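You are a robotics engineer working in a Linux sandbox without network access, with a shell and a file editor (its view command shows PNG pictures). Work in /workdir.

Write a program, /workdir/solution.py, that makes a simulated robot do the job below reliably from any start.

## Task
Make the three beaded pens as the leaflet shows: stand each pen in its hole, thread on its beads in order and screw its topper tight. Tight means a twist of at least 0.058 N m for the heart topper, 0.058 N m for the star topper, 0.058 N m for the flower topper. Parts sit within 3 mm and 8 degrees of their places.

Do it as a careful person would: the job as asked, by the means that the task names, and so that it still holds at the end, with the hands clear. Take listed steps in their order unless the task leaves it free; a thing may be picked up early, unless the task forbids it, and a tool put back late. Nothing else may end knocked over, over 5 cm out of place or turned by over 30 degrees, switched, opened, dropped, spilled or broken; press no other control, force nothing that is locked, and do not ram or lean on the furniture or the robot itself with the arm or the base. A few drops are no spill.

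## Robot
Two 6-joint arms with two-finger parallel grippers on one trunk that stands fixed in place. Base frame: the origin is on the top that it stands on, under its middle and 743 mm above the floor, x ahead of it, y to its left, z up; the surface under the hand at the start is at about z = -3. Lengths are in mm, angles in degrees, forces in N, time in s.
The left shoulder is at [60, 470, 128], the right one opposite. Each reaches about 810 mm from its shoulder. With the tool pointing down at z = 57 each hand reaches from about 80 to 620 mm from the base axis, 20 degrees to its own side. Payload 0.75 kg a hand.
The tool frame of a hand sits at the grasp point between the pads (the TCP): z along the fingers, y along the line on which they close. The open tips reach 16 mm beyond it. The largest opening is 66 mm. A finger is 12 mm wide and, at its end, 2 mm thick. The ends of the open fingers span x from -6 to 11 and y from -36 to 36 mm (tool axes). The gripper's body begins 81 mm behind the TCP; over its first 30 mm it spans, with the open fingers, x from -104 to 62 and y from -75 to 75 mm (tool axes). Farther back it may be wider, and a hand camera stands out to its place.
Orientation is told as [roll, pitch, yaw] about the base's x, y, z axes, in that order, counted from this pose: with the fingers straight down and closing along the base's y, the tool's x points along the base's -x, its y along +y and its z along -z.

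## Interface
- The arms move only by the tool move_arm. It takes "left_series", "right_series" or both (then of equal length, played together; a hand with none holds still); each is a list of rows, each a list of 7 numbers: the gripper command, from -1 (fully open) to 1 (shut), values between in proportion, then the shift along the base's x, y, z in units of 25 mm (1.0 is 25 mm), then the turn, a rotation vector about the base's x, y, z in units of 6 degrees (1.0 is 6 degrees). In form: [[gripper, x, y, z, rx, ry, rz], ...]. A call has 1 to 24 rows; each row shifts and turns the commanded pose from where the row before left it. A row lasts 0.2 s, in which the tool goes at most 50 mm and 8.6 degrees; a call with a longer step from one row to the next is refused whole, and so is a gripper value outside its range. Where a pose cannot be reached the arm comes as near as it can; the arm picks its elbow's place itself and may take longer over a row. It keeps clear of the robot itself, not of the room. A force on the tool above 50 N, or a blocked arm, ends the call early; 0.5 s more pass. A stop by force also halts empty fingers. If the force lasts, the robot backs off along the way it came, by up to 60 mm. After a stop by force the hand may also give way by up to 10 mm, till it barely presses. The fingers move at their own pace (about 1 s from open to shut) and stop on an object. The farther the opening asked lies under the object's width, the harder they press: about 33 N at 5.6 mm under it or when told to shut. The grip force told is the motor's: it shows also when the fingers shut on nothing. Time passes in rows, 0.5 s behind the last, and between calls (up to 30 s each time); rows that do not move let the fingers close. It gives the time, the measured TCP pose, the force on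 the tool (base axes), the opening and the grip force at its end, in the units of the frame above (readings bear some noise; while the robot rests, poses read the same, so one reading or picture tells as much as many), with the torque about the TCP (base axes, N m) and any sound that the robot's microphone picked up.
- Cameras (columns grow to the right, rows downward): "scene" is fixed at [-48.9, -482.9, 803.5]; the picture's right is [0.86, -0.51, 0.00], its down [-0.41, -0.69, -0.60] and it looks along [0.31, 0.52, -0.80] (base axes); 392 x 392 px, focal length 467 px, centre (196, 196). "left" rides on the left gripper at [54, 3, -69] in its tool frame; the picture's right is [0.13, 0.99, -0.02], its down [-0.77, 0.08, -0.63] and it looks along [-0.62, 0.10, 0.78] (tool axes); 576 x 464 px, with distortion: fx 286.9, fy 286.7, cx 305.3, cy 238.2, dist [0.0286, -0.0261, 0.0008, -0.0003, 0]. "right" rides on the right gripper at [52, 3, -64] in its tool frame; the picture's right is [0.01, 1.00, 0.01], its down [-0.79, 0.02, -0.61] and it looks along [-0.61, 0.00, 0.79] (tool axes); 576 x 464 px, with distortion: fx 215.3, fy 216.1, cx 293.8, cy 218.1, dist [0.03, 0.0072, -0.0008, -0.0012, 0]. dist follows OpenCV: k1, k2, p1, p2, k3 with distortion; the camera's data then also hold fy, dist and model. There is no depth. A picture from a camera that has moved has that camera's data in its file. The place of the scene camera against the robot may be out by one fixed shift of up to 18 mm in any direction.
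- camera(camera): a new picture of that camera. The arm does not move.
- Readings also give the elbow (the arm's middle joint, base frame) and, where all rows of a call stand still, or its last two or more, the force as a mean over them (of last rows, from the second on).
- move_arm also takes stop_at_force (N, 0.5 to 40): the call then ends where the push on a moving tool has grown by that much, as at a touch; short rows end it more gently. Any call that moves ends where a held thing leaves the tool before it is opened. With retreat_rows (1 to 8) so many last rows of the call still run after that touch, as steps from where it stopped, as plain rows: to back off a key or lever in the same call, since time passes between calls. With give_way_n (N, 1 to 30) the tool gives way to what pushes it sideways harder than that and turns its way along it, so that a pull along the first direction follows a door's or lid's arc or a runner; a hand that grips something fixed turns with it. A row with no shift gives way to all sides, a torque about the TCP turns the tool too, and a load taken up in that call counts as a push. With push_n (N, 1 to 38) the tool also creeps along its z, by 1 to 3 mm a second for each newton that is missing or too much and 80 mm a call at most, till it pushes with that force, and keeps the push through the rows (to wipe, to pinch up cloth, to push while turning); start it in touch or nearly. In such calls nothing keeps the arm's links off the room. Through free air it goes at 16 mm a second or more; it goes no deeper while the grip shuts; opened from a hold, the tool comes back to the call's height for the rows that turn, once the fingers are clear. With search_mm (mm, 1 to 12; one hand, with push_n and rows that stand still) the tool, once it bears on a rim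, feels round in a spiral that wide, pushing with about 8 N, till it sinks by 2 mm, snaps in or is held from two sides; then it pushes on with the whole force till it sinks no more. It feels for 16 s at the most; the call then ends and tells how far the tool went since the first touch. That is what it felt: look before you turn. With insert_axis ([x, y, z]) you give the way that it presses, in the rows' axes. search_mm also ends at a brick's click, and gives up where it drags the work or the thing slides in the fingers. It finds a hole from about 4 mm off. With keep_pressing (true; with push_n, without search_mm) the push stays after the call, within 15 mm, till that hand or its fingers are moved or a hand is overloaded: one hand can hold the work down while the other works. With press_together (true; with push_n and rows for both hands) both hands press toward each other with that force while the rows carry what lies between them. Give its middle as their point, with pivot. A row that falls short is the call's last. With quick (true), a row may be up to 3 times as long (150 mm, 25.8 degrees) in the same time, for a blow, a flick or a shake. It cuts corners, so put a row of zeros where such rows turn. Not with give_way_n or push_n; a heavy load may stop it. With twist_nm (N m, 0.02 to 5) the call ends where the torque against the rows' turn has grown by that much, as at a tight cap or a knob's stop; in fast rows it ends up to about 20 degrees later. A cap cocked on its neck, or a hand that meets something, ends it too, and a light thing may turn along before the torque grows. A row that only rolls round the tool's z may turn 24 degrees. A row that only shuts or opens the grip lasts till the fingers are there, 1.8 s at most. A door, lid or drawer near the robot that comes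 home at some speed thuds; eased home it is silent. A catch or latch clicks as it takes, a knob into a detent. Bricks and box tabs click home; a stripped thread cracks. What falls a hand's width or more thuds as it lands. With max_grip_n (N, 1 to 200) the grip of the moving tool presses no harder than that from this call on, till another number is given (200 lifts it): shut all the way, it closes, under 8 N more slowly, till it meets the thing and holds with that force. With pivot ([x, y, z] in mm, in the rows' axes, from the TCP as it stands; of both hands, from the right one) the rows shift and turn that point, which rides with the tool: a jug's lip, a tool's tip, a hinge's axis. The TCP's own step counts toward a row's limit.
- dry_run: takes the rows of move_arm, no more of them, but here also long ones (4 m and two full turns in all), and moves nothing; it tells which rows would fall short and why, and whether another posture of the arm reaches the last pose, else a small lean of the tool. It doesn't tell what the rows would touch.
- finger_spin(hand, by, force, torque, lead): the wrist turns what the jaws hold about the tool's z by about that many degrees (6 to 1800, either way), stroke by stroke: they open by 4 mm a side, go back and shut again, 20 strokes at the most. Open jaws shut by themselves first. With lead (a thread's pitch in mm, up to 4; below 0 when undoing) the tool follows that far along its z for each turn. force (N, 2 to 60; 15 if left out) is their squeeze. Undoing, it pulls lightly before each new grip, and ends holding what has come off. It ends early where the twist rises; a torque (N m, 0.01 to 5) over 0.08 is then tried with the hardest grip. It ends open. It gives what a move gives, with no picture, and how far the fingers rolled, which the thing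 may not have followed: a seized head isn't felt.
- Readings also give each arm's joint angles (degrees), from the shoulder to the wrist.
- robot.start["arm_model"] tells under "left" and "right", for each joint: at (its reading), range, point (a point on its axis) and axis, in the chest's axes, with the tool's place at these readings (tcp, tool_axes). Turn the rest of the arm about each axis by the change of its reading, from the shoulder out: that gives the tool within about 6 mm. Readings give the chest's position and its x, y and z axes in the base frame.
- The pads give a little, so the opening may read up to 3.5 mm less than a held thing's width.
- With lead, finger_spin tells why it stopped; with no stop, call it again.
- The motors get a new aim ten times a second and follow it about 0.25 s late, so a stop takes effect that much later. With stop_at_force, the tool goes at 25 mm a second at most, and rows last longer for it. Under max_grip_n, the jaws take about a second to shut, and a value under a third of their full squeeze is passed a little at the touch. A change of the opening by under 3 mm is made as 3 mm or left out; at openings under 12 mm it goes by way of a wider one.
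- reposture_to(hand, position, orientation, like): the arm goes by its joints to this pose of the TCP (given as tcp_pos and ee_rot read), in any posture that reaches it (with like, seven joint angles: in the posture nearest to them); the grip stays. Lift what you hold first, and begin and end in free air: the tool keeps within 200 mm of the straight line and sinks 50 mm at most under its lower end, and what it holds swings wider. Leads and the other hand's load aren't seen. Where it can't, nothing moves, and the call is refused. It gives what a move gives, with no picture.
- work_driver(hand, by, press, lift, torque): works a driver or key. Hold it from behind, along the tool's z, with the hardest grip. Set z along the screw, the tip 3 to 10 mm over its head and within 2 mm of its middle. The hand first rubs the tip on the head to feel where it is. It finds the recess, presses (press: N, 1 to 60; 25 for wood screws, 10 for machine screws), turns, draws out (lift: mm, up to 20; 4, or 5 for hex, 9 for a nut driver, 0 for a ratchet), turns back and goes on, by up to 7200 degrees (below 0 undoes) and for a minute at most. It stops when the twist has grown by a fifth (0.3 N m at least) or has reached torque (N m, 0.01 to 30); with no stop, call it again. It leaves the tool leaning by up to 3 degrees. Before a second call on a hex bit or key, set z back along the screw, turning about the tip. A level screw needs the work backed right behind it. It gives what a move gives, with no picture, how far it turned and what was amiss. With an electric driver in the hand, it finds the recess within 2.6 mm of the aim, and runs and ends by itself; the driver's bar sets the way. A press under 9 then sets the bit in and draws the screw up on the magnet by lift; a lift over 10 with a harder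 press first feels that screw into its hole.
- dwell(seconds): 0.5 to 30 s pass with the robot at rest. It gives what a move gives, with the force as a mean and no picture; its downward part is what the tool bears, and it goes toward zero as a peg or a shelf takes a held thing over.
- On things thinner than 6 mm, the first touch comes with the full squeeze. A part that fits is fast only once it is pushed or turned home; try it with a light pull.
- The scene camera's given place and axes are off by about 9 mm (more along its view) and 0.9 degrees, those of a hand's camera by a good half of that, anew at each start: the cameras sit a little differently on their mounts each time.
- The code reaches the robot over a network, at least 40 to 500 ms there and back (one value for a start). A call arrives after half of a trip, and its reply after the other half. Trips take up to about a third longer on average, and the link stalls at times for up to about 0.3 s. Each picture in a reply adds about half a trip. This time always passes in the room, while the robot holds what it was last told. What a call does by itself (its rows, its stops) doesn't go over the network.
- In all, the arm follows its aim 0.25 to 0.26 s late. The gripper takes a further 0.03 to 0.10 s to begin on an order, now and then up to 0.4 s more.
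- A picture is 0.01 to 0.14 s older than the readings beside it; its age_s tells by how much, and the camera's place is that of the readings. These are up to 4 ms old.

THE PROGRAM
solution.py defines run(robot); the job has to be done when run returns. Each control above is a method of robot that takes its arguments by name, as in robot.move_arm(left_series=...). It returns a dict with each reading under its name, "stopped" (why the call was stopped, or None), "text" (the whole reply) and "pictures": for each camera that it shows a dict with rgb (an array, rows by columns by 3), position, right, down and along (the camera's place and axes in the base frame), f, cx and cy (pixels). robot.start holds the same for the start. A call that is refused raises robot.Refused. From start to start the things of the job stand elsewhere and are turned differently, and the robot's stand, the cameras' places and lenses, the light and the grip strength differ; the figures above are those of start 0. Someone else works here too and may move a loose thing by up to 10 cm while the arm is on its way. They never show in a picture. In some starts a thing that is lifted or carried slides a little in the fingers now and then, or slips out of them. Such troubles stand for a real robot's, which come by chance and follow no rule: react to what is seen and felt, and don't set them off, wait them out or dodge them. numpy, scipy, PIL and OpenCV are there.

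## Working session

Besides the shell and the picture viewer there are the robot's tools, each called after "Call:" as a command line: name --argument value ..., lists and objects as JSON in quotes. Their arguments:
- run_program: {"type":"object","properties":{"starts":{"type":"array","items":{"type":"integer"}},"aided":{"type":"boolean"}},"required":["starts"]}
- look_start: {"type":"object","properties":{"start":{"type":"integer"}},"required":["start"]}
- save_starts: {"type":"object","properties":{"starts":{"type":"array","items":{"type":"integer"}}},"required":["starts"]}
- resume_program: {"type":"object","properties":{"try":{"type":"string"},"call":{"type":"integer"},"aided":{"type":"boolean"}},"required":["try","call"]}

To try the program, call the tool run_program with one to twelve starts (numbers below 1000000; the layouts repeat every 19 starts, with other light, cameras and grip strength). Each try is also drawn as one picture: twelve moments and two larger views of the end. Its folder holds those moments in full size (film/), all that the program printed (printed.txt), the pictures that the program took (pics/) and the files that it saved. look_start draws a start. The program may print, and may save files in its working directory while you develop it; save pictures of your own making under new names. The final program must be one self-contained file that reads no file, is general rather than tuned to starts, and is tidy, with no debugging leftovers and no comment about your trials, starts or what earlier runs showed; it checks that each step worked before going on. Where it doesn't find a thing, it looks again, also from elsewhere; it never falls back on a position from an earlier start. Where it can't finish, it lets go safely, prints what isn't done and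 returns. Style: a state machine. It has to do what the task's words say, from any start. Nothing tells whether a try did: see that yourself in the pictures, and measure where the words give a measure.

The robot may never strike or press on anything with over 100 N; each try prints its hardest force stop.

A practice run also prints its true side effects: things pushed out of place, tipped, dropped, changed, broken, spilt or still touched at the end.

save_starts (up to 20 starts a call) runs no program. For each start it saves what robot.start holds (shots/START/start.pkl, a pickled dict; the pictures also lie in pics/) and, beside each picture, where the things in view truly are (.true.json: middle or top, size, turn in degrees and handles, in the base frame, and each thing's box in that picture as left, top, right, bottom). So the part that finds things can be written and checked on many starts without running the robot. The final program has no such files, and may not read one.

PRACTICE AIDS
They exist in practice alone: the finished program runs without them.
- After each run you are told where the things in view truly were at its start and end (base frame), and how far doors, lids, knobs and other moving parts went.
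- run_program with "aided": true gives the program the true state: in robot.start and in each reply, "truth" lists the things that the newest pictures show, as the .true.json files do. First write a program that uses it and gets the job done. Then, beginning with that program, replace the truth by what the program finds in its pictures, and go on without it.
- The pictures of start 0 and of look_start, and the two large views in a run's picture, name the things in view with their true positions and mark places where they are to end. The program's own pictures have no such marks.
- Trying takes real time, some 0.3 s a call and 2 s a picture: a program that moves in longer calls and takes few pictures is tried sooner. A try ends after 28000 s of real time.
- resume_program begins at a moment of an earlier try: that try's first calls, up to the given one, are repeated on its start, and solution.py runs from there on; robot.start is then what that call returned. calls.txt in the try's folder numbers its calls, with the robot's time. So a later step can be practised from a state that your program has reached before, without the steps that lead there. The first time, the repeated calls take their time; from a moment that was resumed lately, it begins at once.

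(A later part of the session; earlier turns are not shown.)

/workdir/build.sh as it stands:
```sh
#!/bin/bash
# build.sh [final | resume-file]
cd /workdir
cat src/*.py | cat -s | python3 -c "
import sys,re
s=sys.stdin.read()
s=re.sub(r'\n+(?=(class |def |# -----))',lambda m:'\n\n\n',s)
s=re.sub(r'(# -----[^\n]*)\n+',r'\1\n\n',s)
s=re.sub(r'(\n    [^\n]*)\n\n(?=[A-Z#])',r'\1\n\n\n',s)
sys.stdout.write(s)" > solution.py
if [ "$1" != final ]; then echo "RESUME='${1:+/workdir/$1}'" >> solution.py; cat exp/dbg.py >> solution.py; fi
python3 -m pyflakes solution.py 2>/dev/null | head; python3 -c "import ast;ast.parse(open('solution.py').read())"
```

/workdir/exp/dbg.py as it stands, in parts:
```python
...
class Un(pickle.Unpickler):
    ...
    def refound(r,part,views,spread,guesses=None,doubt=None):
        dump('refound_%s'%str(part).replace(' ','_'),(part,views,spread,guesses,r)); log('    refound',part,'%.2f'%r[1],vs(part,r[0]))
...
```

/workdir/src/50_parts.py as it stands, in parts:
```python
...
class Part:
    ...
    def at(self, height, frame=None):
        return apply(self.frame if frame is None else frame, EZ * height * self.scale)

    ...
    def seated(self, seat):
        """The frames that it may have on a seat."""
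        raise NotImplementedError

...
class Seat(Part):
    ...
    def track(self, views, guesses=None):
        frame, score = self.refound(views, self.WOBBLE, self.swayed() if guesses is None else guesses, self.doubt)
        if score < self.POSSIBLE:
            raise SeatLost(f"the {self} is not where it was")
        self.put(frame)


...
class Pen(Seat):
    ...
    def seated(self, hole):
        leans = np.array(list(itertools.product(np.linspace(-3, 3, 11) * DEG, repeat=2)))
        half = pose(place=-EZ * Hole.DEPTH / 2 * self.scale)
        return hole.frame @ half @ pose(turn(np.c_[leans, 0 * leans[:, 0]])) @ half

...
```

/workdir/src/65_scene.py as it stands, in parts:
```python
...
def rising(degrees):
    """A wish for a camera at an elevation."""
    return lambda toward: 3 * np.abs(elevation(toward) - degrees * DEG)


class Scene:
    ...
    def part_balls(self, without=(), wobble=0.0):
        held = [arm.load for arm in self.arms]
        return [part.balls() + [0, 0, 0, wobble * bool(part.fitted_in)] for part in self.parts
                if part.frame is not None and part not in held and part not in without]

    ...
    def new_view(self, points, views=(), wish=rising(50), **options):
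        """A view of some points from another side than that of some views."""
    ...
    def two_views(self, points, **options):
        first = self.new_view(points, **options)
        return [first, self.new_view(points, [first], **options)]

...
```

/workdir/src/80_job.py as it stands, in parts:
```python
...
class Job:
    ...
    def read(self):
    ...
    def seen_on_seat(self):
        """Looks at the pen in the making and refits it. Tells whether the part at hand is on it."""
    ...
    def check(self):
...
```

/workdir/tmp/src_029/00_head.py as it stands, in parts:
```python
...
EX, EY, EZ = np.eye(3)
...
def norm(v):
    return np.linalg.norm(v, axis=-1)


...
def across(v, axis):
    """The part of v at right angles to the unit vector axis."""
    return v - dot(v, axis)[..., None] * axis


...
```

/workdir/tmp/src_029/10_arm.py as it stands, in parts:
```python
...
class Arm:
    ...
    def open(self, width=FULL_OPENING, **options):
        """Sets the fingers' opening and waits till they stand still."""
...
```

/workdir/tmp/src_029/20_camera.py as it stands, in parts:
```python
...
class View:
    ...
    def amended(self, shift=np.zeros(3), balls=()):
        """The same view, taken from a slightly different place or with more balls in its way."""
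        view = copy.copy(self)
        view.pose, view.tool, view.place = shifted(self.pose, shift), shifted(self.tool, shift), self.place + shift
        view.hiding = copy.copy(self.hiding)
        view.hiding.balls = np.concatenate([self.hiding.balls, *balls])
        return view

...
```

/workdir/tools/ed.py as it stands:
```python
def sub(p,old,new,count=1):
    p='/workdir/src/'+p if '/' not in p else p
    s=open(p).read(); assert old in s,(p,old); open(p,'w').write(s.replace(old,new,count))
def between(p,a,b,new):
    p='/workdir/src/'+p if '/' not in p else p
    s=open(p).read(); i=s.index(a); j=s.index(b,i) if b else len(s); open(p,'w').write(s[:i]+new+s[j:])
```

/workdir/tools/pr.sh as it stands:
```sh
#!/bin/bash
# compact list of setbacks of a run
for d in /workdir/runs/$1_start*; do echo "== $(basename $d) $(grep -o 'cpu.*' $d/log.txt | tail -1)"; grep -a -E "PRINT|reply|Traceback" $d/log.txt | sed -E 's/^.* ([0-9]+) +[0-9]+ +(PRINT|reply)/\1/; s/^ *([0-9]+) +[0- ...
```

View /workdir/tmp/m.png

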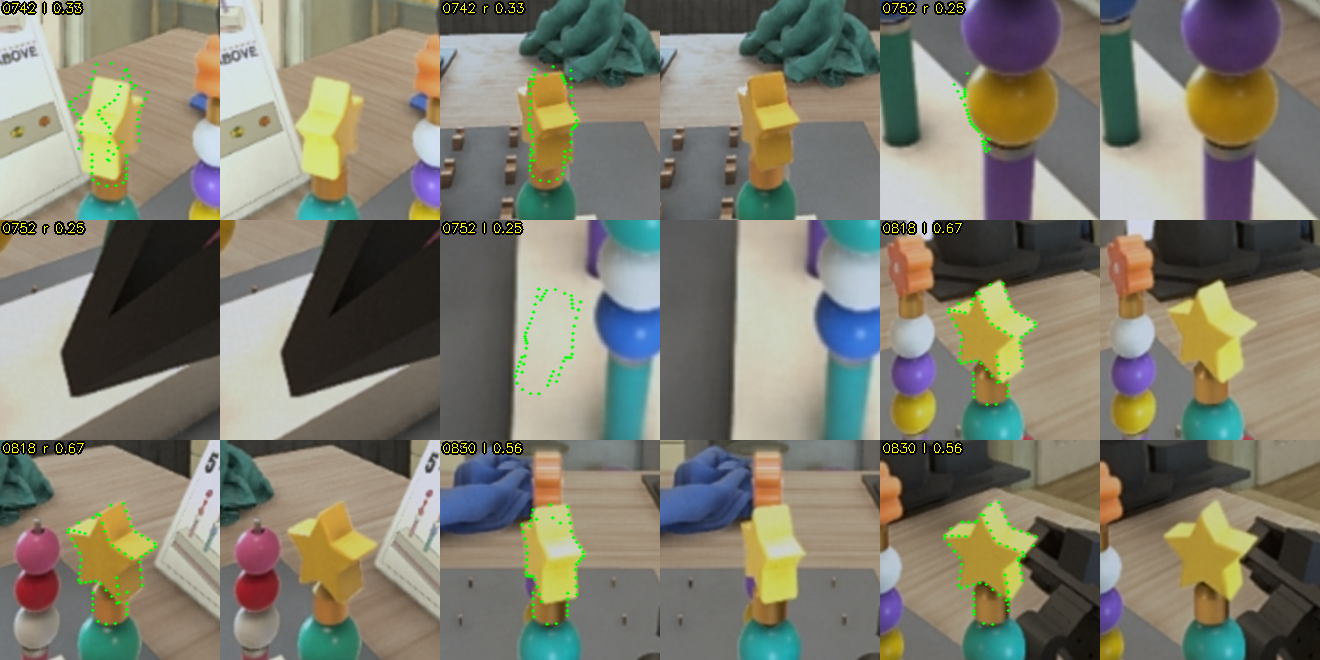

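```bash
cd /workdir && python3 - <<'E'
exec(open('tools/ed.py').read())
between('80_job.py',"    def seen_on_seat(self):","    def check(self):",'''    def seen_on_seat(self):
        """Looks at the pen in the making, in doubt also from a third side. Tells whether the part at hand is on it."""
        scene, part = self.scene, self.part
        part.frame = part.seated(self.build.seat)[0]
        points = part.middle + np.outer([-20, 0, 20], EZ)
        options = {"wish": rising(28), "without": [part, *self.build.parts]}
        views = scene.two_views(points, **options)
        return self.shown_on_seat(views) or self.shown_on_seat([views[1], scene.new_view(points, views, **options)])

    def shown_on_seat(self, views):
        """Refits the stand, the pen in the making and the part at hand to some views."""
        scene, build, part, seat = self.scene, self.build, self.part, self.build.seat
        for thing, own in ((build.hole, []), (seat, build.parts[:4]))[:1 + bool(build.parts)]:
            thing.track([view.amended(balls=scene.part_balls(own)) for view in views])
        views = [view.amended(balls=scene.part_balls([part, seat])) for view in views]
        frame, score = part.refound(views, part.SPREAD / 2, part.seated(seat))
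        if score < part.POSSIBLE or norm(across(part.at(part.MIDDLE, frame) - seat.at(seat.MOUTH), seat.axis)) > 6:
            return False
        part.frame = frame
        return True

''')
E
tools/L 032_start49 285 320 | cut -c1-130; echo; tools/L 032_start49 745 800 | cut -c1-130
```

```text
 285 refound white bead 0.87 [480.3 -11.6 3.7] tilt 59 | err [ 0.2 -0.4 -0.3] tilt 114
 285 TAKE white bead
 285 grasp right cost 2.2 z [ 0.4 0. -0.9] y [-0. 1. -0.] open 35 [480.3 -11.6 3.7] tilt 53 | err [ 0.1 -0.3 -0.3] tilt 114
 289 above [480.8 -12.3 3.7] tilt 53 | err [ 0.7 -1.1 -0.3] tilt 114
 291 lift 7.5 by 13.8
 294 settled [ 0.4 -0.2 -0.3]
 297 lift 8.8 by 13.3
 298 held 17.9 exp 18.7
 298 FIT white bead
 303 refound white bead 0.84 [350.4 46.5 181.2] tilt 0 | err [ 1.3 -0.3 0.2] tilt 167
 303 refound pink pen 0.84 [351.7 46.6 82.5] tilt 1 | err [ 0.6 -0.1 -0.5] tilt 0
 303 gauge depth -20.3 aside 1.9 slant 18.5 left [350.4 46.5 181.3] tilt 18 | err [ 1.2 -0.3 0.3] tilt 167
 303 PRINT fit: the white bead has turned in the fingers
 303 RECOVER white bead
 305 FIT white bead
 313 refound white bead 0.76 [351.9 45.9 178.5] tilt 0 | err [0.7 0.1 0.6] tilt 169
 313 refound pink pen 0.79 [351.3 47.4 82.5] tilt 0 | err [ 0.1 0.7 -0.5] tilt 0
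 313 gauge depth -17.2 aside 1.0 slant 8.0 left [351.9 45.8 178.6] tilt 8 | err [0.7 0.1 0.6] tilt 169
 315 settled [-0.4 -0.5 -0.9]
 317 refound white bead 0.75 [351. 47. 163.1] tilt 0 | err [0.8 0.2 0.2] tilt 175
 317 refound pink pen 0.80 [352.1 48.5 83.1] tilt 2 | err [1. 1.7 0.2] tilt 0
 317 gauge depth -1.1 aside 0.6 slant 2.3 left [350.9 47. 163.2] tilt 0 | err [0.8 0.2 0.2] tilt 175
 320 refound white bead 0.76 [349.9 46.9 150.6] tilt 15 | err [0.7 0.2 0.6] tilt 174
 320 refound pink pen 0.78 [351. 48.4 83.1] tilt 3 | err [0.9 1.6 0.1] tilt 1
 320 gauge depth 11.5 aside 1.3 slant 2.7 left [349.9 47. 150.6] tilt 0 | err [0.7 0.2 0.6] tilt 174

 749 above [99.9 70.6 1.5] tilt 90 | err [0.8 1.8 0.5] tilt 90
 751 lift 7.8 by 13.9
 752 settled [ 0.6 0.2 -0.3]
 755 lift 6.7 by 15.9
 756 held 23.7 exp 27.7
 756 FIT star topper
 762 refound star topper 0.35 [349.4 -19.7 186. ] tilt 9 | err [-2.7 -0.5 -0.9] tilt 21
 762 refound purple pen 0.68 [352.9 -21.9 82.9] tilt 3 | err [ 0.8 -0.7 -0.1] tilt 2
 762 gauge depth -16.0 aside 2.4 slant 12.5 left [349.4 -19.8 186.1] tilt 9 | err [-2.8 -0.5 -0.9] tilt 21
 764 settled [ 0.1 -0.4 -0.4]
 766 refound star topper 0.44 [350.8 -21.8 170.2] tilt 11 | err [-0.3 -1.6 -3.7] tilt 27
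 766 refound purple pen 0.86 [352.5 -21.8 83.3] tilt 4 | err [ 0.4 -0.5 0.4] tilt 2
 766 gauge depth 0.8 aside 6.5 slant 7.6 left [350.8 -22.1 170.2] tilt 11 | err [-0.4 -1.8 -3.7] tilt 27
 768 settled [-0.3 -0.3 -0. ]
 770 refound star topper 0.42 [349.2 -18.8 176.1] tilt 29 | err [ 2. -0.6 -0.9] tilt 22
 770 refound purple pen 0.84 [352.9 -21.9 83.4] tilt 4 | err [ 0.8 -0.7 0.4] tilt 2
 770 gauge depth -6.5 aside 10.0 slant 25.1 left [349.3 -18.8 175.9] tilt 29 | err [ 2.1 -0.5 -1. ] tilt 22
 770 PRINT fit: the star topper has turned in the fingers
 770 RECOVER star topper
 772 FIT star topper
 778 refound star topper 0.54 [346.4 -17.8 194.7] tilt 17 | err [-0.8 1.4 1.8] tilt 24
 778 refound purple pen 0.71 [351.6 -21.4 83.3] tilt 2 | err [-0.5 -0.2 0.3] tilt 2
 778 gauge depth -24.7 aside 8.0 slant 20.5 left [346.5 -17.9 194.5] tilt 18 | err [-0.7 1.4 1.5] tilt 24
 778 PRINT fit: the star topper has turned in the fingers
 778 RECOVER star topper
 780 FIT star topper
 786 refound star topper 0.58 [348.9 -21.5 187. ] tilt 4 | err [-0.3 0.8 1.1] tilt 6
 786 refound purple pen 0.77 [351.1 -20.9 83.3] tilt 2 | err [-1. 0.4 0.3] tilt 2
 786 gauge depth -16.0 aside 1.2 slant 5.8 left [348.9 -21.4 186.9] tilt 4 | err [-0.2 0.9 1. ] tilt 6
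 788 settled [ 0.1 -0.3 -1.4]
 790 refound star topper 0.65 [347.8 -20.9 171.7] tilt 4 | err [-0.3 0.3 -0.3] tilt 4
 790 refound purple pen 0.75 [351.2 -20.8 83.3] tilt 2 | err [-0.9 0.4 0.3] tilt 2
 790 gauge depth -1.3 aside 0.8 slant 2.1 left [347.3 -19.8 172.2] tilt 4 | err [-0.9 1.4 0.3] tilt 4
 793 refound star topper 0.55 [347.3 -19.8 167.1] tilt 5 | err [-0.9 1.4 1.2] tilt 3
 793 refound purple pen 0.76 [350.7 -20.9 83.3] tilt 3 | err [-0.5 0.4 0.3] tilt 2
 793 gauge depth 3.9 aside 0.8 slant 3.2 left [347.4 -19.8 167. ] tilt 4 | err [-0.8 1.4 1.1] tilt 3
 796 CHECK star topper
```

```bash
cd /workdir && ./build.sh runs/032_start53/dump/0459_S_SEEK.pkl
```

```text
(no output)
```

Call:
resume_program --try "032_start53" --call 459 --aided true

```text
start 53: the program ran to its end; ended at 1993 s after 541 calls; force stops 0; side effects: none; picture: runs/033_start53/film.png
truly, at the start (base frame, mm): pink pen middle [227.0, 187.0, 17.0], turned -85.0 degrees; white bead middle [247.0, -280.0, 12.0], turned -56.0 degrees; red bead middle [426.0, -301.0, 0.0], turned 132.0 degrees; pink bead middle [110.0, -40.0, 0.0], turned 78.0 degrees; teal pen middle [223.0, 238.0, 17.0], turned -85.0 degrees; blue bead middle [194.0, -222.0, 12.0], turned -140.0 degrees; white bead middle [376.0, -142.0, 12.0], turned 99.0 degrees; teal bead middle [289.0, -209.0, 12.0], turned -74.0 degrees; purple pen middle [232.0, 135.0, 17.0], turned -85.0 degrees; yellow bead middle [415.0, -199.0, 0.0], turned -76.0 degrees; purple bead middle [294.0, -249.0, 12.0], turned -84.0 degrees; white bead middle [103.0, -141.0, 0.0], turned 12.0 degrees; heart topper middle [196.0, -132.0, 9.0], turned 8.0 degrees; star topper middle [101.0, 119.0, -3.0], turned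 44.0 degrees; flower topper middle [212.0, -181.0, 9.0], turned -91.0 degrees; pen stand middle [271.0, -11.0, 24.0], turned -85.0 degrees
truly, at the end (base frame, mm): pink pen middle [262.0, 52.0, 78.0], turned -60.0 degrees; white bead middle [271.0, -78.0, 133.0], turned -27.0 degrees; red bead middle [261.0, 52.0, 116.0], turned 48.0 degrees; pink bead middle [261.0, 52.0, 133.0], turned -74.0 degrees; teal pen middle [267.0, -13.0, 78.0], turned 170.0 degrees; blue bead middle [267.0, -13.0, 98.0], turned -81.0 degrees; white bead middle [262.0, 52.0, 98.0], turned -49.0 degrees; teal bead middle [265.0, -12.0, 133.0], turned -3.0 degrees; purple pen middle [273.0, -79.0, 78.0], turned 107.0 degrees; yellow bead middle [273.0, -78.0, 98.0], turned -64.0 degrees; purple bead middle [272.0, -78.0, 115.0], turned -117.0 degrees; white bead middle [266.0, -12.0, 116.0], turned 102.0 degrees; heart topper middle [261.0, 51.0, 158.0], turned -86.0 degrees; star topper middle [265.0, -12.0, 159.0], turned -84.0 degrees; flower topper middle [270.0, -78.0, 159.0], turned 96.0 degrees; teal t-shirt middle [305.0, 504.0, 27.0], its own corners (two of the hem, then the upper outer ends) [[224.0, 501.0, -7.0], [298.0, 526.0, -7.0], [330.0, 407.0, -7.0], [238.0, 571.0, -6.0]], the middle of its top edge [401.0, 459.0, -7.0], 17% lying open
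all three pens are done
```

```bash
cd /workdir && tools/pr.sh 033 && tools/L 033_start53 459 520 | cut -c1-140 && ls runs | tail -3
```

```text
== 033_start53 cpu 43 mem 262
674 flower topper is tight at 0.13 N m
816 star topper is tight at 0.12 N m
975 heart topper is tight at 0.11 N m
1000 all three pens are done
 459 SEEK teal bead
 470 refound teal bead 0.92 [ 289.7 -210.3 13.2] tilt 0 | err [-0.9 0.2 0.4] tilt 0
 470 TAKE teal bead
 470 grasp right cost 0.1 z [ 0.1 0.1 -1. ] y [-0.8 0.5 0. ] open 35 [ 289.7 -210.3 13.2] tilt 0 | err [-0.9 0.2 0.4] tilt 0
 475 above [ 289.9 -210.6 13.2] tilt 0 | err [-0.8 -0.1 0.4] tilt 0
 477 lift 10.4 by 14.2
 478 settled [-0. 0.6 0.2]
 481 lift 10.1 by 13.7
 482 held 17.2 exp 18.6
 482 FIT teal bead
 487 refound teal bead 0.84 [271.7 -10.5 178.1] tilt 0 | err [ 0. -0. 0.3] tilt 0
 487 refound teal pen 0.75 [272.2 -11.8 79.7] tilt 2 | err [-0.5 -0.3 0.9] tilt 2
 487 gauge depth -20.0 aside 1.2 slant 1.5 left [271.6 -10.6 178.3] tilt 0 | err [-0. -0.1 0.4] tilt 0
 489 settled [ 0.5 -0.1 0.3]
 491 refound teal bead 0.84 [271.4 -10.1 160.7] tilt 0 | err [-0.2 0.4 -0.1] tilt 0
 491 refound teal pen 0.74 [272.1 -11.9 79.7] tilt 2 | err [-0.6 -0.4 0.9] tilt 2
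 491 gauge depth -2.7 aside 0.5 slant 1.5 left [271.4 -10.2 160.9] tilt 0 | err [-0.3 0.3 0. ] tilt 0
 494 refound teal bead 0.83 [271.2 -10. 146.6] tilt 1 | err [-0.5 0.5 -0.2] tilt 1
 494 refound teal pen 0.78 [272.1 -11.9 79.4] tilt 2 | err [-0.6 -0.4 0.6] tilt 2
 494 gauge depth 11.1 aside 0.1 slant 1.8 left [271.2 -10.1 146.8] tilt 1 | err [-0.5 0.4 -0. ] tilt 1
 497 CHECK teal bead
 502 refound stand 0.83 
 502 refound teal pen 0.82 [272.2 -12.3 79.5] tilt 2 | err [ 0.5 -0.8 0.6] tilt 2
 502 refound teal bead 0.92 [270.7 -10.3 134.4] tilt 2 | err [0. 0.2 0.6] tilt 2
 502 LOCATE pink bead
 507 refound pink bead 0.89 [111.6 -41.5 1.2] tilt 0 | err [-0.1 0. 0.4] tilt 0
 507 TAKE pink bead
 507 grasp left cost 0.1 z [-0. 0. -1.] y [0.9 0.3 0. ] open 35 [111.6 -41.5 1.2] tilt 0 | err [-0.1 0. 0.4] tilt 0
 512 above [111.4 -40.8 1.2] tilt 0 | err [-0.3 0.7 0.4] tilt 0
 514 lift 9.5 by 13.2
 515 settled [-0.6 0.4 -0.4]
 518 lift 8.4 by 14.5
 519 held 18.0 exp 18.6
 519 FIT pink bead
032_start56
032_start60
033_start53
```

View /workdir/runs/033_start53/film.png

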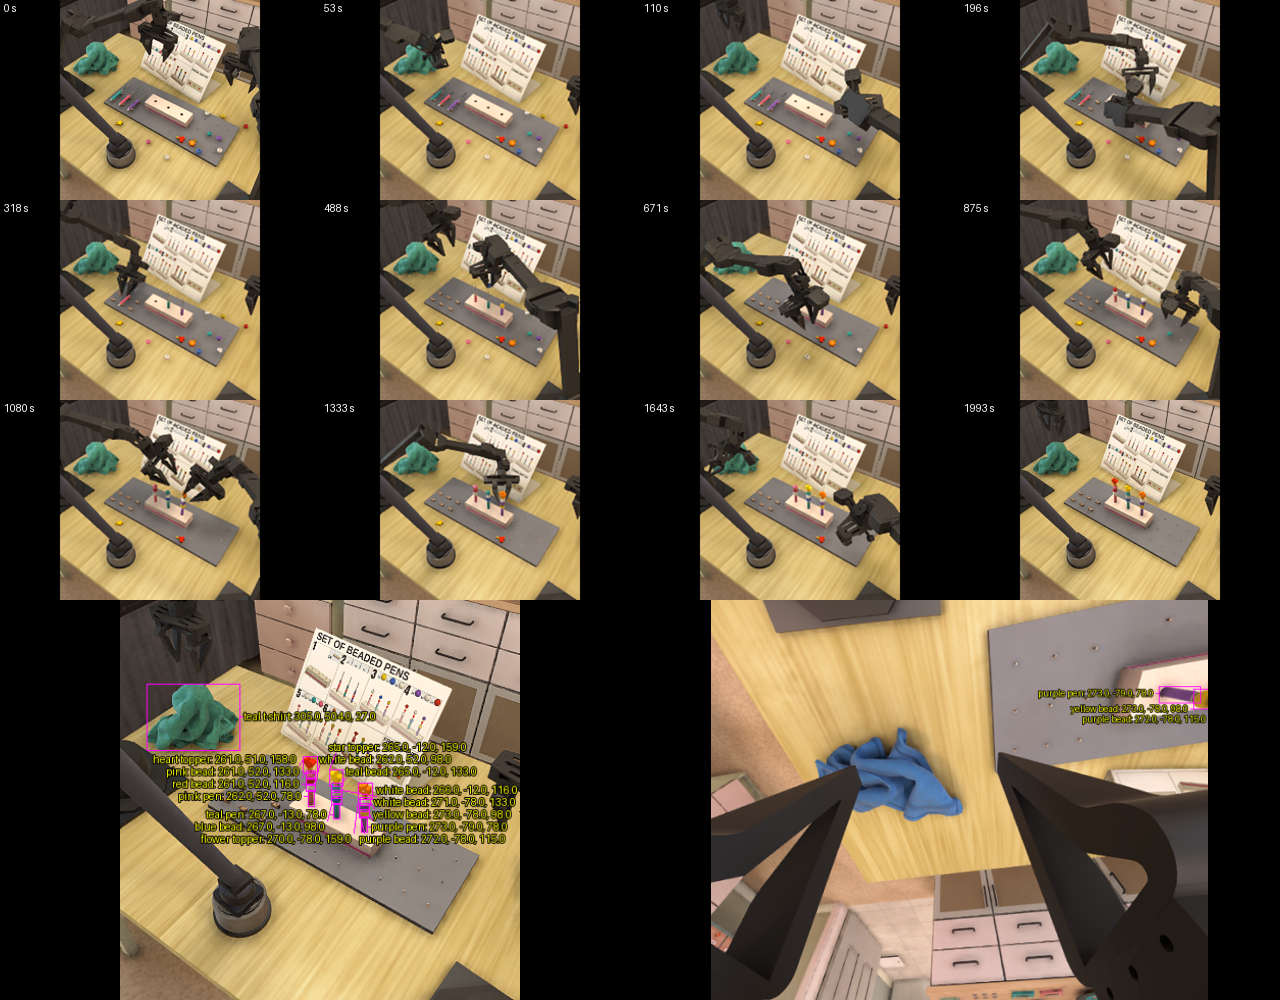

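```bash
cd /workdir && ./build.sh final && wc solution.py && cat src/00_head.py src/05_colours.py src/10_arm.py
```

```text
  2877  16285 139026 solution.py
"""Makes the three beaded pens that the leaflet shows.

The arms first calibrate themselves from their own pictures. After that every part is
found, taken, checked in the fingers, fitted and checked again by a state machine (Job).
Lengths are in mm, angles in radians unless a name says otherwise, poses are 4x4 matrices.
"""
import copy
import itertools
from enum import Enum, auto
from typing import NamedTuple

import cv2
import numpy as np
from scipy import ndimage, sparse
from scipy.optimize import least_squares, linear_sum_assignment
from scipy.sparse.csgraph import connected_components
from scipy.spatial.distance import cdist
from scipy.spatial.transform import Rotation

DEG = np.pi / 180
EX, EY, EZ = np.eye(3)
SIDES = ("left", "right")


class Setback(Exception):
    """A step did not work out; the state machine decides what to do next."""


class SeatLost(Setback):
    """The stand, or a pen in it, is not where it was."""


# --------------------------------------------------------------------------- geometry

def norm(v):
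    return np.linalg.norm(v, axis=-1)


def unit(v):
    v = np.asarray(v, float)
    return v / np.maximum(norm(v), 1e-12)[..., None]


def dot(a, b):
    return np.sum(np.multiply(a, b), axis=-1)


def angle_between(a, b):
    return np.arccos(np.clip(dot(unit(a), unit(b)), -1, 1))


def across(v, axis):
    """The part of v at right angles to the unit vector axis."""
    return v - dot(v, axis)[..., None] * axis


def turn(vector):
    return Rotation.from_rotvec(vector).as_matrix()


def turn_vector(matrix):
    return Rotation.from_matrix(matrix).as_rotvec()


def swing(a, b):
    """The smallest rotation that takes direction a to direction b."""
    axis = np.cross(a, b)
    if norm(axis) < 1e-9:
        axis = np.cross(a, [0.6, 0.8, 0.1])
    return turn(unit(axis) * angle_between(a, b))


def about(axis, angle):
    """Rotations about coordinate axis 0, 1 or 2, for one angle or an array of them."""
    angle = np.asarray(angle, float)
    m = np.zeros(angle.shape + (3, 3))
    i, j = (axis + 1) % 3, (axis + 2) % 3
    m[..., axis, axis] = 1
    m[..., i, i] = m[..., j, j] = np.cos(angle)
    m[..., j, i] = np.sin(angle)
    m[..., i, j] = -np.sin(angle)
    return m


def skew(v):
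    return np.cross(np.eye(3), np.asarray(v)[..., None, :])


def transposed(m):
    return np.swapaxes(m, -1, -2)


def pose(rotation=np.eye(3), place=np.zeros(3)):
    rotation, place = np.asarray(rotation, float), np.asarray(place, float)
    t = np.zeros(np.broadcast_shapes(rotation.shape[:-2], place.shape[:-1]) + (4, 4))
    t[..., :3, :3], t[..., :3, 3], t[..., 3, 3] = rotation, place, 1
    return t


def inverse(t):
    back = transposed(t[..., :3, :3])
    return pose(back, -(back @ t[..., :3, 3:])[..., 0])


def shifted(t, by):
    return pose(t[..., :3, :3], t[..., :3, 3] + by)


def turned(t, rotation, pivot):
    return pose(rotation, pivot - rotation @ pivot) @ t


def apply(t, points):
    """Points moved by one pose."""
    return np.asarray(points, float) @ t[:3, :3].T + t[:3, 3]


def ring(count):
    angles = np.arange(count) * 2 * np.pi / count
    return np.stack([np.cos(angles), np.sin(angles), 0 * angles], -1)


def dome(count):
    """Directions spread evenly over the upper half of a sphere."""
    z, angles = (np.arange(count) + 0.5) / count, np.arange(count) * np.pi * (3 - np.sqrt(5))
    return np.c_[np.sqrt(1 - z * z) * np.cos(angles), np.sqrt(1 - z * z) * np.sin(angles), z]


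def ball_row(start, end, radius, count):
    """Balls along a line, as rows of x, y, z and radius."""
    return np.c_[np.linspace(start, end, count), np.full(count, radius)]


def moved_balls(frames, balls):
    """Balls moved by one pose or by each of several."""
    centres = balls[:, :3] @ transposed(frames[..., :3, :3]) + frames[..., None, :3, 3]
    return np.concatenate([centres, np.broadcast_to(balls[:, 3:], centres.shape[:-1] + (1,))], -1)


# --------------------------------------------------------------------------- colours

# Hue and its tolerance in degrees, least and most saturation, and least brightness of each
# paint, in a picture that shows the board as a middle grey.
PAINTS = {
    "any": (0, 999, -1, 2, -1),
    "white": (0, 999, -1, 0.35, 0.22),
    "red": (357, 19, 0.58, 2, 0.10),
    "pink": (334, 28, 0.28, 0.68, 0.14),
    "purple": (270, 30, 0.22, 2, 0.12),
    "blue": (217, 20, 0.33, 2, 0.12),
    "teal": (168, 32, 0.30, 2, 0.10),
    "yellow": (50, 19, 0.50, 2, 0.14),
    "orange": (22, 15, 0.50, 2, 0.14),
    "brass": (38, 22, 0.48, 2, 0.14),
}
PAINT = {name: index for index, name in enumerate(PAINTS)}
SHADES = {"white": (1, 1, 1), "red": (1, 0.18, 0.2), "pink": (1, 0.42, 0.62), "purple": (0.72, 0.48, 1),
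          "blue": (0.32, 0.56, 1), "teal": (0.32, 1, 0.9), "yellow": (1, 0.84, 0.2), "orange": (1, 0.5, 0.22)}
WOODY_PAINTS = [PAINT["yellow"], PAINT["orange"], PAINT["brass"]]


def ramp(value, middle, width):
    return np.clip((value - middle) / width + 0.5, 0, 1)


def hsv(colours):
    flat = np.asarray(colours, np.float32).reshape(1, -1, 3)
    return np.moveaxis(cv2.cvtColor(flat, cv2.COLOR_RGB2HSV).reshape(np.shape(colours)), -1, 0)


def likeness(colours, paints):
    """How well colours suit rows of a palette, from 0 to 1."""
    hue, saturation, value = hsv(colours)
    middle, tolerance, pale, rich, dark = np.moveaxis(paints, -1, 0)
    return (ramp(tolerance, np.abs((hue - middle + 180) % 360 - 180), 10) * ramp(value, dark, 0.08)
            * ramp(saturation, pale, 0.14) * ramp(rich, saturation, 0.1))


def named(colours, names):
    """Shares out some paint names among as many colours. Also tells the worst mismatch, as an angle."""
    mismatch = angle_between(np.array(colours)[:, None], [SHADES[name] for name in names])
    rows, chosen = linear_sum_assignment(mismatch ** 2)
    return [names[k] for k in chosen], mismatch[rows, chosen].max()

# --------------------------------------------------------------------------- arms

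TOOL_DOWN = np.diag([-1.0, 1.0, -1.0])
WRIST_TO_TOOL = np.array([[0, 0, 1], [0, 1, 0], [-1, 0, 0.0]])
MOVING_JOINTS = [0, 1, 3, 4, 5, 6]
ROLL = np.eye(6)[5]
FULL_OPENING = 66.0
RELEASE = 14.0                      # how far the fingers open to let go
FINGER_TIP = 16.3
PINCH = np.array([2.0, 0, 9.5])     # where in the tool frame small things are held
# Sections of a finger: z, least and most x, inner and outer y beyond half the opening.
FINGER_SECTIONS = np.array([[FINGER_TIP, -2, 8, 0, 2], [0, -8.5, 11.5, 0.5, 10], [-35, -23, 20, 3, 25],
                            [-55, -30, 31, 5, 29], [-68, -30, 31, 5, 29]])
FINGER = np.array([[x, y, row[0]] for row in FINGER_SECTIONS for x in row[1:3] for y in row[3:]])
CARRIAGE = np.array(list(itertools.product((-30, 31), (12, 50), (-52, -72))))


def tool_axes(heading, pitch, lean=0.0):
    """Fingers down, then pitched ahead, leaned to the left and turned to a heading."""
    return about(2, heading) @ about(0, lean) @ about(1, -np.asarray(pitch)) @ TOOL_DOWN


class Linkage:
    """Geometry of one arm, with its elbow up and its wrist bent downward."""

    def __init__(self, model, chest):
        at = np.radians(model["at"])[MOVING_JOINTS]
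        points = np.array(model["point"])[MOVING_JOINTS]
        mirror = np.sign(model["axis"][0][2])
        self.signs = np.array([mirror, 1, 1, mirror, 1, mirror])
        self.shoulder = points[1] + chest
        upper = points[2] - points[1]
        self.crank = np.arctan2(norm(upper[:2]), upper[2]) - at[1]
        self.upper, self.fore = norm(upper), norm(points[4] - points[2])
        self.hand = norm(model["tcp"] - points[4])
        self.low, self.high = np.radians(model["range"])[MOVING_JOINTS].T
        self.low[2] = self.crank
        self.low[4] = 8 * DEG

    def chain(self, q):
        """Elbow, wrist and tool pose for joint angles q."""
        q = np.moveaxis(q * self.signs, -1, 0)
        waist = about(2, q[0])
        elbow = self.shoulder + (waist @ about(1, q[1] + self.crank))[..., 2] * self.upper
        forearm = waist @ about(1, q[1] + q[2] - np.pi / 2)
        wrist = elbow + forearm[..., 0] * self.fore
        axes = forearm @ about(0, q[3]) @ about(1, q[4]) @ about(0, q[5]) @ WRIST_TO_TOOL
        return elbow, wrist, pose(axes, wrist + axes[..., 2] * self.hand)

    def forward(self, q):
        return self.chain(q)[2]

    def solve(self, t):
        """Joint angles for tool poses; NaN beyond the arm's reach."""
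        w = t[..., :3, 3] - t[..., :3, 2] * self.hand - self.shoulder
        waist, span = np.arctan2(w[..., 1], w[..., 0]), norm(w)
        a, b = self.upper, self.fore
        with np.errstate(invalid="ignore"):
            lift = np.arccos((a * a + span * span - b * b) / (2 * a * span))
            elbow = np.arccos((span * span - a * a - b * b) / (2 * a * b)) + self.crank
        shoulder = np.arctan2(norm(w[..., :2]), w[..., 2]) - lift - self.crank
        forearm = about(2, waist) @ about(1, shoulder + elbow - np.pi / 2)
        m = transposed(forearm) @ t[..., :3, :3] @ WRIST_TO_TOOL.T
        return self.signs * np.stack([waist, shoulder, elbow, np.arctan2(m[..., 1, 0], -m[..., 2, 0]),
                                      np.arccos(np.clip(m[..., 0, 0], -1, 1)),
                                      np.arctan2(m[..., 0, 1], m[..., 0, 2])], -1)

    def softness(self, q):
        """How far each joint sags under the arm's weight, and how far friction holds it back."""
        elbow, wrist, tool = self.chain(q)
        out = unit(np.append((wrist - self.shoulder)[:2], 0))
        hand = wrist + 100 * tool[:3, 2] - 10 * tool[:3, 0]
        load = 9.81e-3 * (0.85 * elbow + 0.55 * wrist + 0.62 * hand - 2.02 * self.shoulder) @ out
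        step = np.eye(6)[3:5] * 1e-3
        rise = (self.forward(q + step) - tool)[:, 2] @ [-10, 0, -100, 1] / 1e-3
        wrist_load = -9.81e-3 * 0.63 * rise
        sag = [0, 0.17 * load + 0.15, 0.39, 0.6 * wrist_load[0], 0.25 * wrist_load[1], 0]
        drag = [0.15, 0.52 + 0.085 * abs(load), 0.46, 0.15, 0.2, 0.18]
        return np.radians(sag), np.radians(drag)


class Body:
    """The line to the robot, with its newest readings and its two arms."""

    def __init__(self, robot):
        self.robot, self.reading = robot, robot.start
        self.arms = [Arm(self, side) for side in SIDES]

    def call(self, name, **arguments):
        try:
            return getattr(self.robot, name)(**arguments)
        except self.robot.Refused as refusal:
            raise Setback(f"the robot refused {name}: {refusal}") from None

    def order(self, name, **arguments):
        """A call that moves. A stop leaves the commanded poses unknown."""
        self.reading = self.call(name, **arguments)
        if self.reading["stopped"]:
            for arm in self.arms:
                arm.aim, arm.aim_known = arm.read_pose(), False
            raise Setback(f"the robot stopped: {self.reading['stopped']}")


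class Arm:
    """One arm, moved in true poses: joint offsets, sag and friction are made up for."""

    def __init__(self, body, side):
        self.body, self.side = body, side
        self.outward = 1 if side == "left" else -1
        self.links = Linkage(body.reading["arm_model"][side], np.array(body.reading["chest position"]))
        self.offsets = np.zeros(6)
        self.mount, self.base = np.eye(4), np.eye(4)
        self.aim = self.read_pose()
        self.aim_known = False
        self.heading = np.zeros(6)              # the way that each joint went last
        self.grip = -1.0
        self.load, self.hold = None, None       # the part in the fingers, and its frame in the tool's
        self.held_width = 0.0
        self.way_out = None                     # the shift that takes the hand out of a tight place
        self.gains, self.clarity, self.table_colour = np.full(3, 1 / 200, np.float32), 1.0, None
        self.palette = np.array(list(PAINTS.values()), np.float32)
        self.bracket = inverse(self.aim) @ camera_pose(body.reading["pictures"][side])
        self.rest = self.solve(pose(TOOL_DOWN, [250, 380 * self.outward, 280]))

    def read(self, name):
        return np.array(self.body.reading[f"{self.side}_{name}"], float)

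    def read_pose(self):
        axes = Rotation.from_euler("xyz", self.read("ee_rot"), degrees=True).as_matrix()
        return pose(axes @ TOOL_DOWN, self.read("tcp_pos"))

    def read_joints(self):
        return np.radians(self.read("joint angles"))[MOVING_JOINTS]

    def correction(self, read_joints):
        """The motion that takes a pose as read to where the hand truly is."""
        return self.forward(read_joints + self.offsets) @ inverse(self.links.forward(read_joints))

    def forward(self, q):
        return self.base @ self.links.forward(q)

    @property
    def tool(self):
        return self.correction(self.read_joints()) @ self.read_pose()

    @property
    def joints(self):
        coarse, fine = self.read_joints() + self.offsets, self.solve(self.tool, -np.pi)
        return fine if np.all(np.abs(fine - coarse) < 0.5 * DEG) else coarse

    @property
    def opening(self):
        return float(self.read("gripper_width"))

    @property
    def idle(self):
        return not self.load and self.way_out is None

    @property
    def eye(self):
        """The camera's pose in the tool frame."""
        return self.bracket @ self.mount

    def solve(self, tool, margin=4 * DEG):
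        """True joint angles for true tool poses; NaN where a joint would near its stop."""
        q = self.links.solve(inverse(self.base) @ tool)
        read = q - self.offsets
        inside = np.all((read > self.links.low + margin) & (read < self.links.high - margin), -1)
        return np.where(inside[..., None], q, np.nan)

    def eased(self, q, shift):
        """The posture q with the tool shifted, and tilted outward as far as it takes to reach there."""
        tool = shifted(self.forward(q), shift)
        hinge = np.cross(EZ, unit(across(self.links.shoulder - tool[:3, 3], EZ)))
        found = self.solve(pose(turn(np.outer(np.arange(60) * DEG, hinge)) @ tool[:3, :3], tool[:3, 3]), 2 * DEG)
        good = (np.abs(found - q).max(1) < 2) & (found[:, 2] >= min(q[2] - DEG, self.links.crank + 14 * DEG))
        return found[good.argmax()] if good.any() else q

    def raised(self, q, height):
        return self.eased(q, EZ * max(height - self.forward(q)[2, 3], 0))

    def look(self):
        return View(self.body.call("camera", camera=self.side)["pictures"][self.side], self)

    def set_aim(self, q):
        """Goes to q by an absolute order, after which the commanded pose is known."""
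        order = q - self.offsets - self.links.softness(q)[0]
        aim = self.links.forward(order)
        angles = Rotation.from_matrix(aim[:3, :3] @ TOOL_DOWN).as_euler("xyz", degrees=True)
        self.body.order("reposture_to", hand=self.side, position=aim[:3, 3].tolist(), orientation=angles.tolist(),
                        like=np.insert(np.degrees(order), 2, 0).tolist())
        self.aim, self.aim_known, self.heading = aim, True, np.zeros(6)

    def send(self, aims, **options):
        """Plays commanded poses, one a row."""
        rows, last = [], self.aim
        for aim in aims:
            shift = aim[:3, 3] - last[:3, 3]
            twist = np.degrees(turn_vector(aim[:3, :3] @ last[:3, :3].T))
            parts = int(max(norm(shift) / 49, norm(twist) / 8.4)) + 1
            shift, twist = np.round(shift / parts, 1), np.round(twist / parts, 2)     # the robot's finest steps
            rows += [[self.grip, *(shift / 25).tolist(), *(twist / 6).tolist()]] * parts
            last = pose(turn(parts * twist * DEG) @ last[:3, :3], last[:3, 3] + parts * shift)
        calls = -(-len(rows) // 24)
        size = -(-len(rows) // calls)
        for first in range(0, len(rows), size):
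            self.body.order("move_arm", **{f"{self.side}_series": rows[first:first + size]}, **options)
        self.aim = last

    def follow(self, path):
        """Goes along true joint angles, one a row, each joint led by its friction."""
        aims = []
        for before, q in zip(path, path[1:]):
            self.heading = np.clip(self.heading + (q - before) / (0.08 * DEG), -1, 1)
            sag, drag = self.links.softness(q)
            aims.append(self.links.forward(q - self.offsets - sag + drag * self.heading))
        self.send(aims)

    def paced(self, corners, speed):
        """Rows along a joint path that start and end softly; speed is in mm a row."""
        corners = np.asarray(corners)
        fine = np.concatenate([np.linspace(a, b, 12, endpoint=False) for a, b in zip(corners, corners[1:])]
                              + [corners[-1:]])
        tools = self.links.forward(fine)
        steps = np.maximum.reduce([
            norm(np.diff(tools[:, :3, 3], axis=0)),
            norm(turn_vector(tools[1:, :3, :3] @ transposed(tools[:-1, :3, :3]))) * 5.5 / DEG,
            np.abs(np.diff(fine, axis=0)).max(1) * 4 / DEG])
        along = np.append(0, np.cumsum(steps + 1e-9))
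        marks, step = [0.0], 0.0
        while marks[-1] < along[-1]:
            left = along[-1] - marks[-1]
            step = min(speed, step + 14, max(0.55 * left, 0.6))
            marks.append(along[-1] if left < step + 0.2 else marks[-1] + step)
        return np.stack([np.interp(marks, along, joint) for joint in fine.T], -1)

    def move(self, corners, speed=38):
        """Goes to each of some postures in turn, slowing down at each."""
        corners = [self.joints, *corners]
        legs = [self.paced(leg, speed)[1:] for leg in zip(corners, corners[1:])]
        self.follow(np.concatenate([corners[:1], *legs]))

    def line(self, start, end):
        """Postures along a straight line between two tool poses."""
        shares = np.linspace(0, 1, 9)[:, None]
        twist = turn_vector(end[:3, :3] @ start[:3, :3].T)
        return self.solve(pose(turn(shares * twist) @ start[:3, :3],
                               start[:3, 3] + shares * (end[:3, 3] - start[:3, 3])), 1 * DEG)

    def slide(self, end, speed=8):
        """Moves the tool in a straight line."""
        path = self.line(self.tool, end)
        if not np.abs(np.diff(path, axis=0)).max() < 1:
            raise Setback(f"the {self.side} arm cannot reach there")
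        self.follow(self.paced(path, speed))

    def miss(self, goal):
        return norm(goal[:3, 3] - self.tool[:3, 3])

    def settle(self, goal, tolerance=0.8):
        """Comes down on a pose, and anew while the tool ends off it unless it is held up. Its height counts half."""
        self.slide(goal, 4)
        for _ in range(5):
            if norm((self.tool - goal)[:3, 3] * [1, 1, 0.5]) < tolerance or self.miss(goal) > 5:
                return
            self.slide(self.forward(self.eased(self.solve(goal, 0), 13 * EZ)))
            self.slide(goal, 4)

    def has_load(self):
        self.open(0)
        return self.opening > 0.6 * self.held_width

    def check_load(self):
        if self.opening < 0.6 * self.held_width:
            raise Setback(f"the {self.load} has slipped out of the fingers")

    def let_go(self):
        """Opens the fingers a little if they press on something."""
        self.load = None
        if self.grip > 0.99:
            self.open(self.opening + RELEASE)

    def withdraw(self):
        """Leaves a tight place, with its load if it has one."""
        way_out, self.way_out = self.way_out, None
        if way_out is not None:
            if not self.load:
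                self.let_go()
            self.slide(self.forward(self.eased(self.joints, way_out)))

    def open(self, width=FULL_OPENING, **options):
        """Sets the fingers' opening and waits till they stand still."""
        self.grip = float(np.clip(1 - 2 * width / FULL_OPENING, -1, 1))
        for _ in range(4):
            before = self.opening
            self.send([self.aim] * 2, **options)
            if min(abs(self.opening - width), abs(self.opening - before)) < 1.5:
                return

    def shut_on(self, width, force=200):
        """Shuts the fingers and tells whether they then hold something of about a width."""
        self.open(0, max_grip_n=force)
        return -4.5 < self.opening - width < 2.5

    @property
    def twist(self):
        """The torque in N m with which the hand turns clockwise, with the wrist's friction."""
        return -self.read("moment") @ self.read_pose()[:3, 2]

    def strain(self, q):
        """How awkward postures are; infinite for those out of reach."""
        cost = (0.7 * np.abs(q[..., 3]) + 0.35 * np.abs(q[..., 5]) + 2 * np.maximum(q[..., 4] - 1.9, 0)
                + 4 * np.maximum(0.6 - q[..., 4], 0) + 3 * np.maximum(self.links.crank + 0.8 - q[..., 2], 0)
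                + 5 * np.maximum(q[..., 2] - 2.45, 0))
        return np.where(np.isfinite(cost), cost, np.inf)
```

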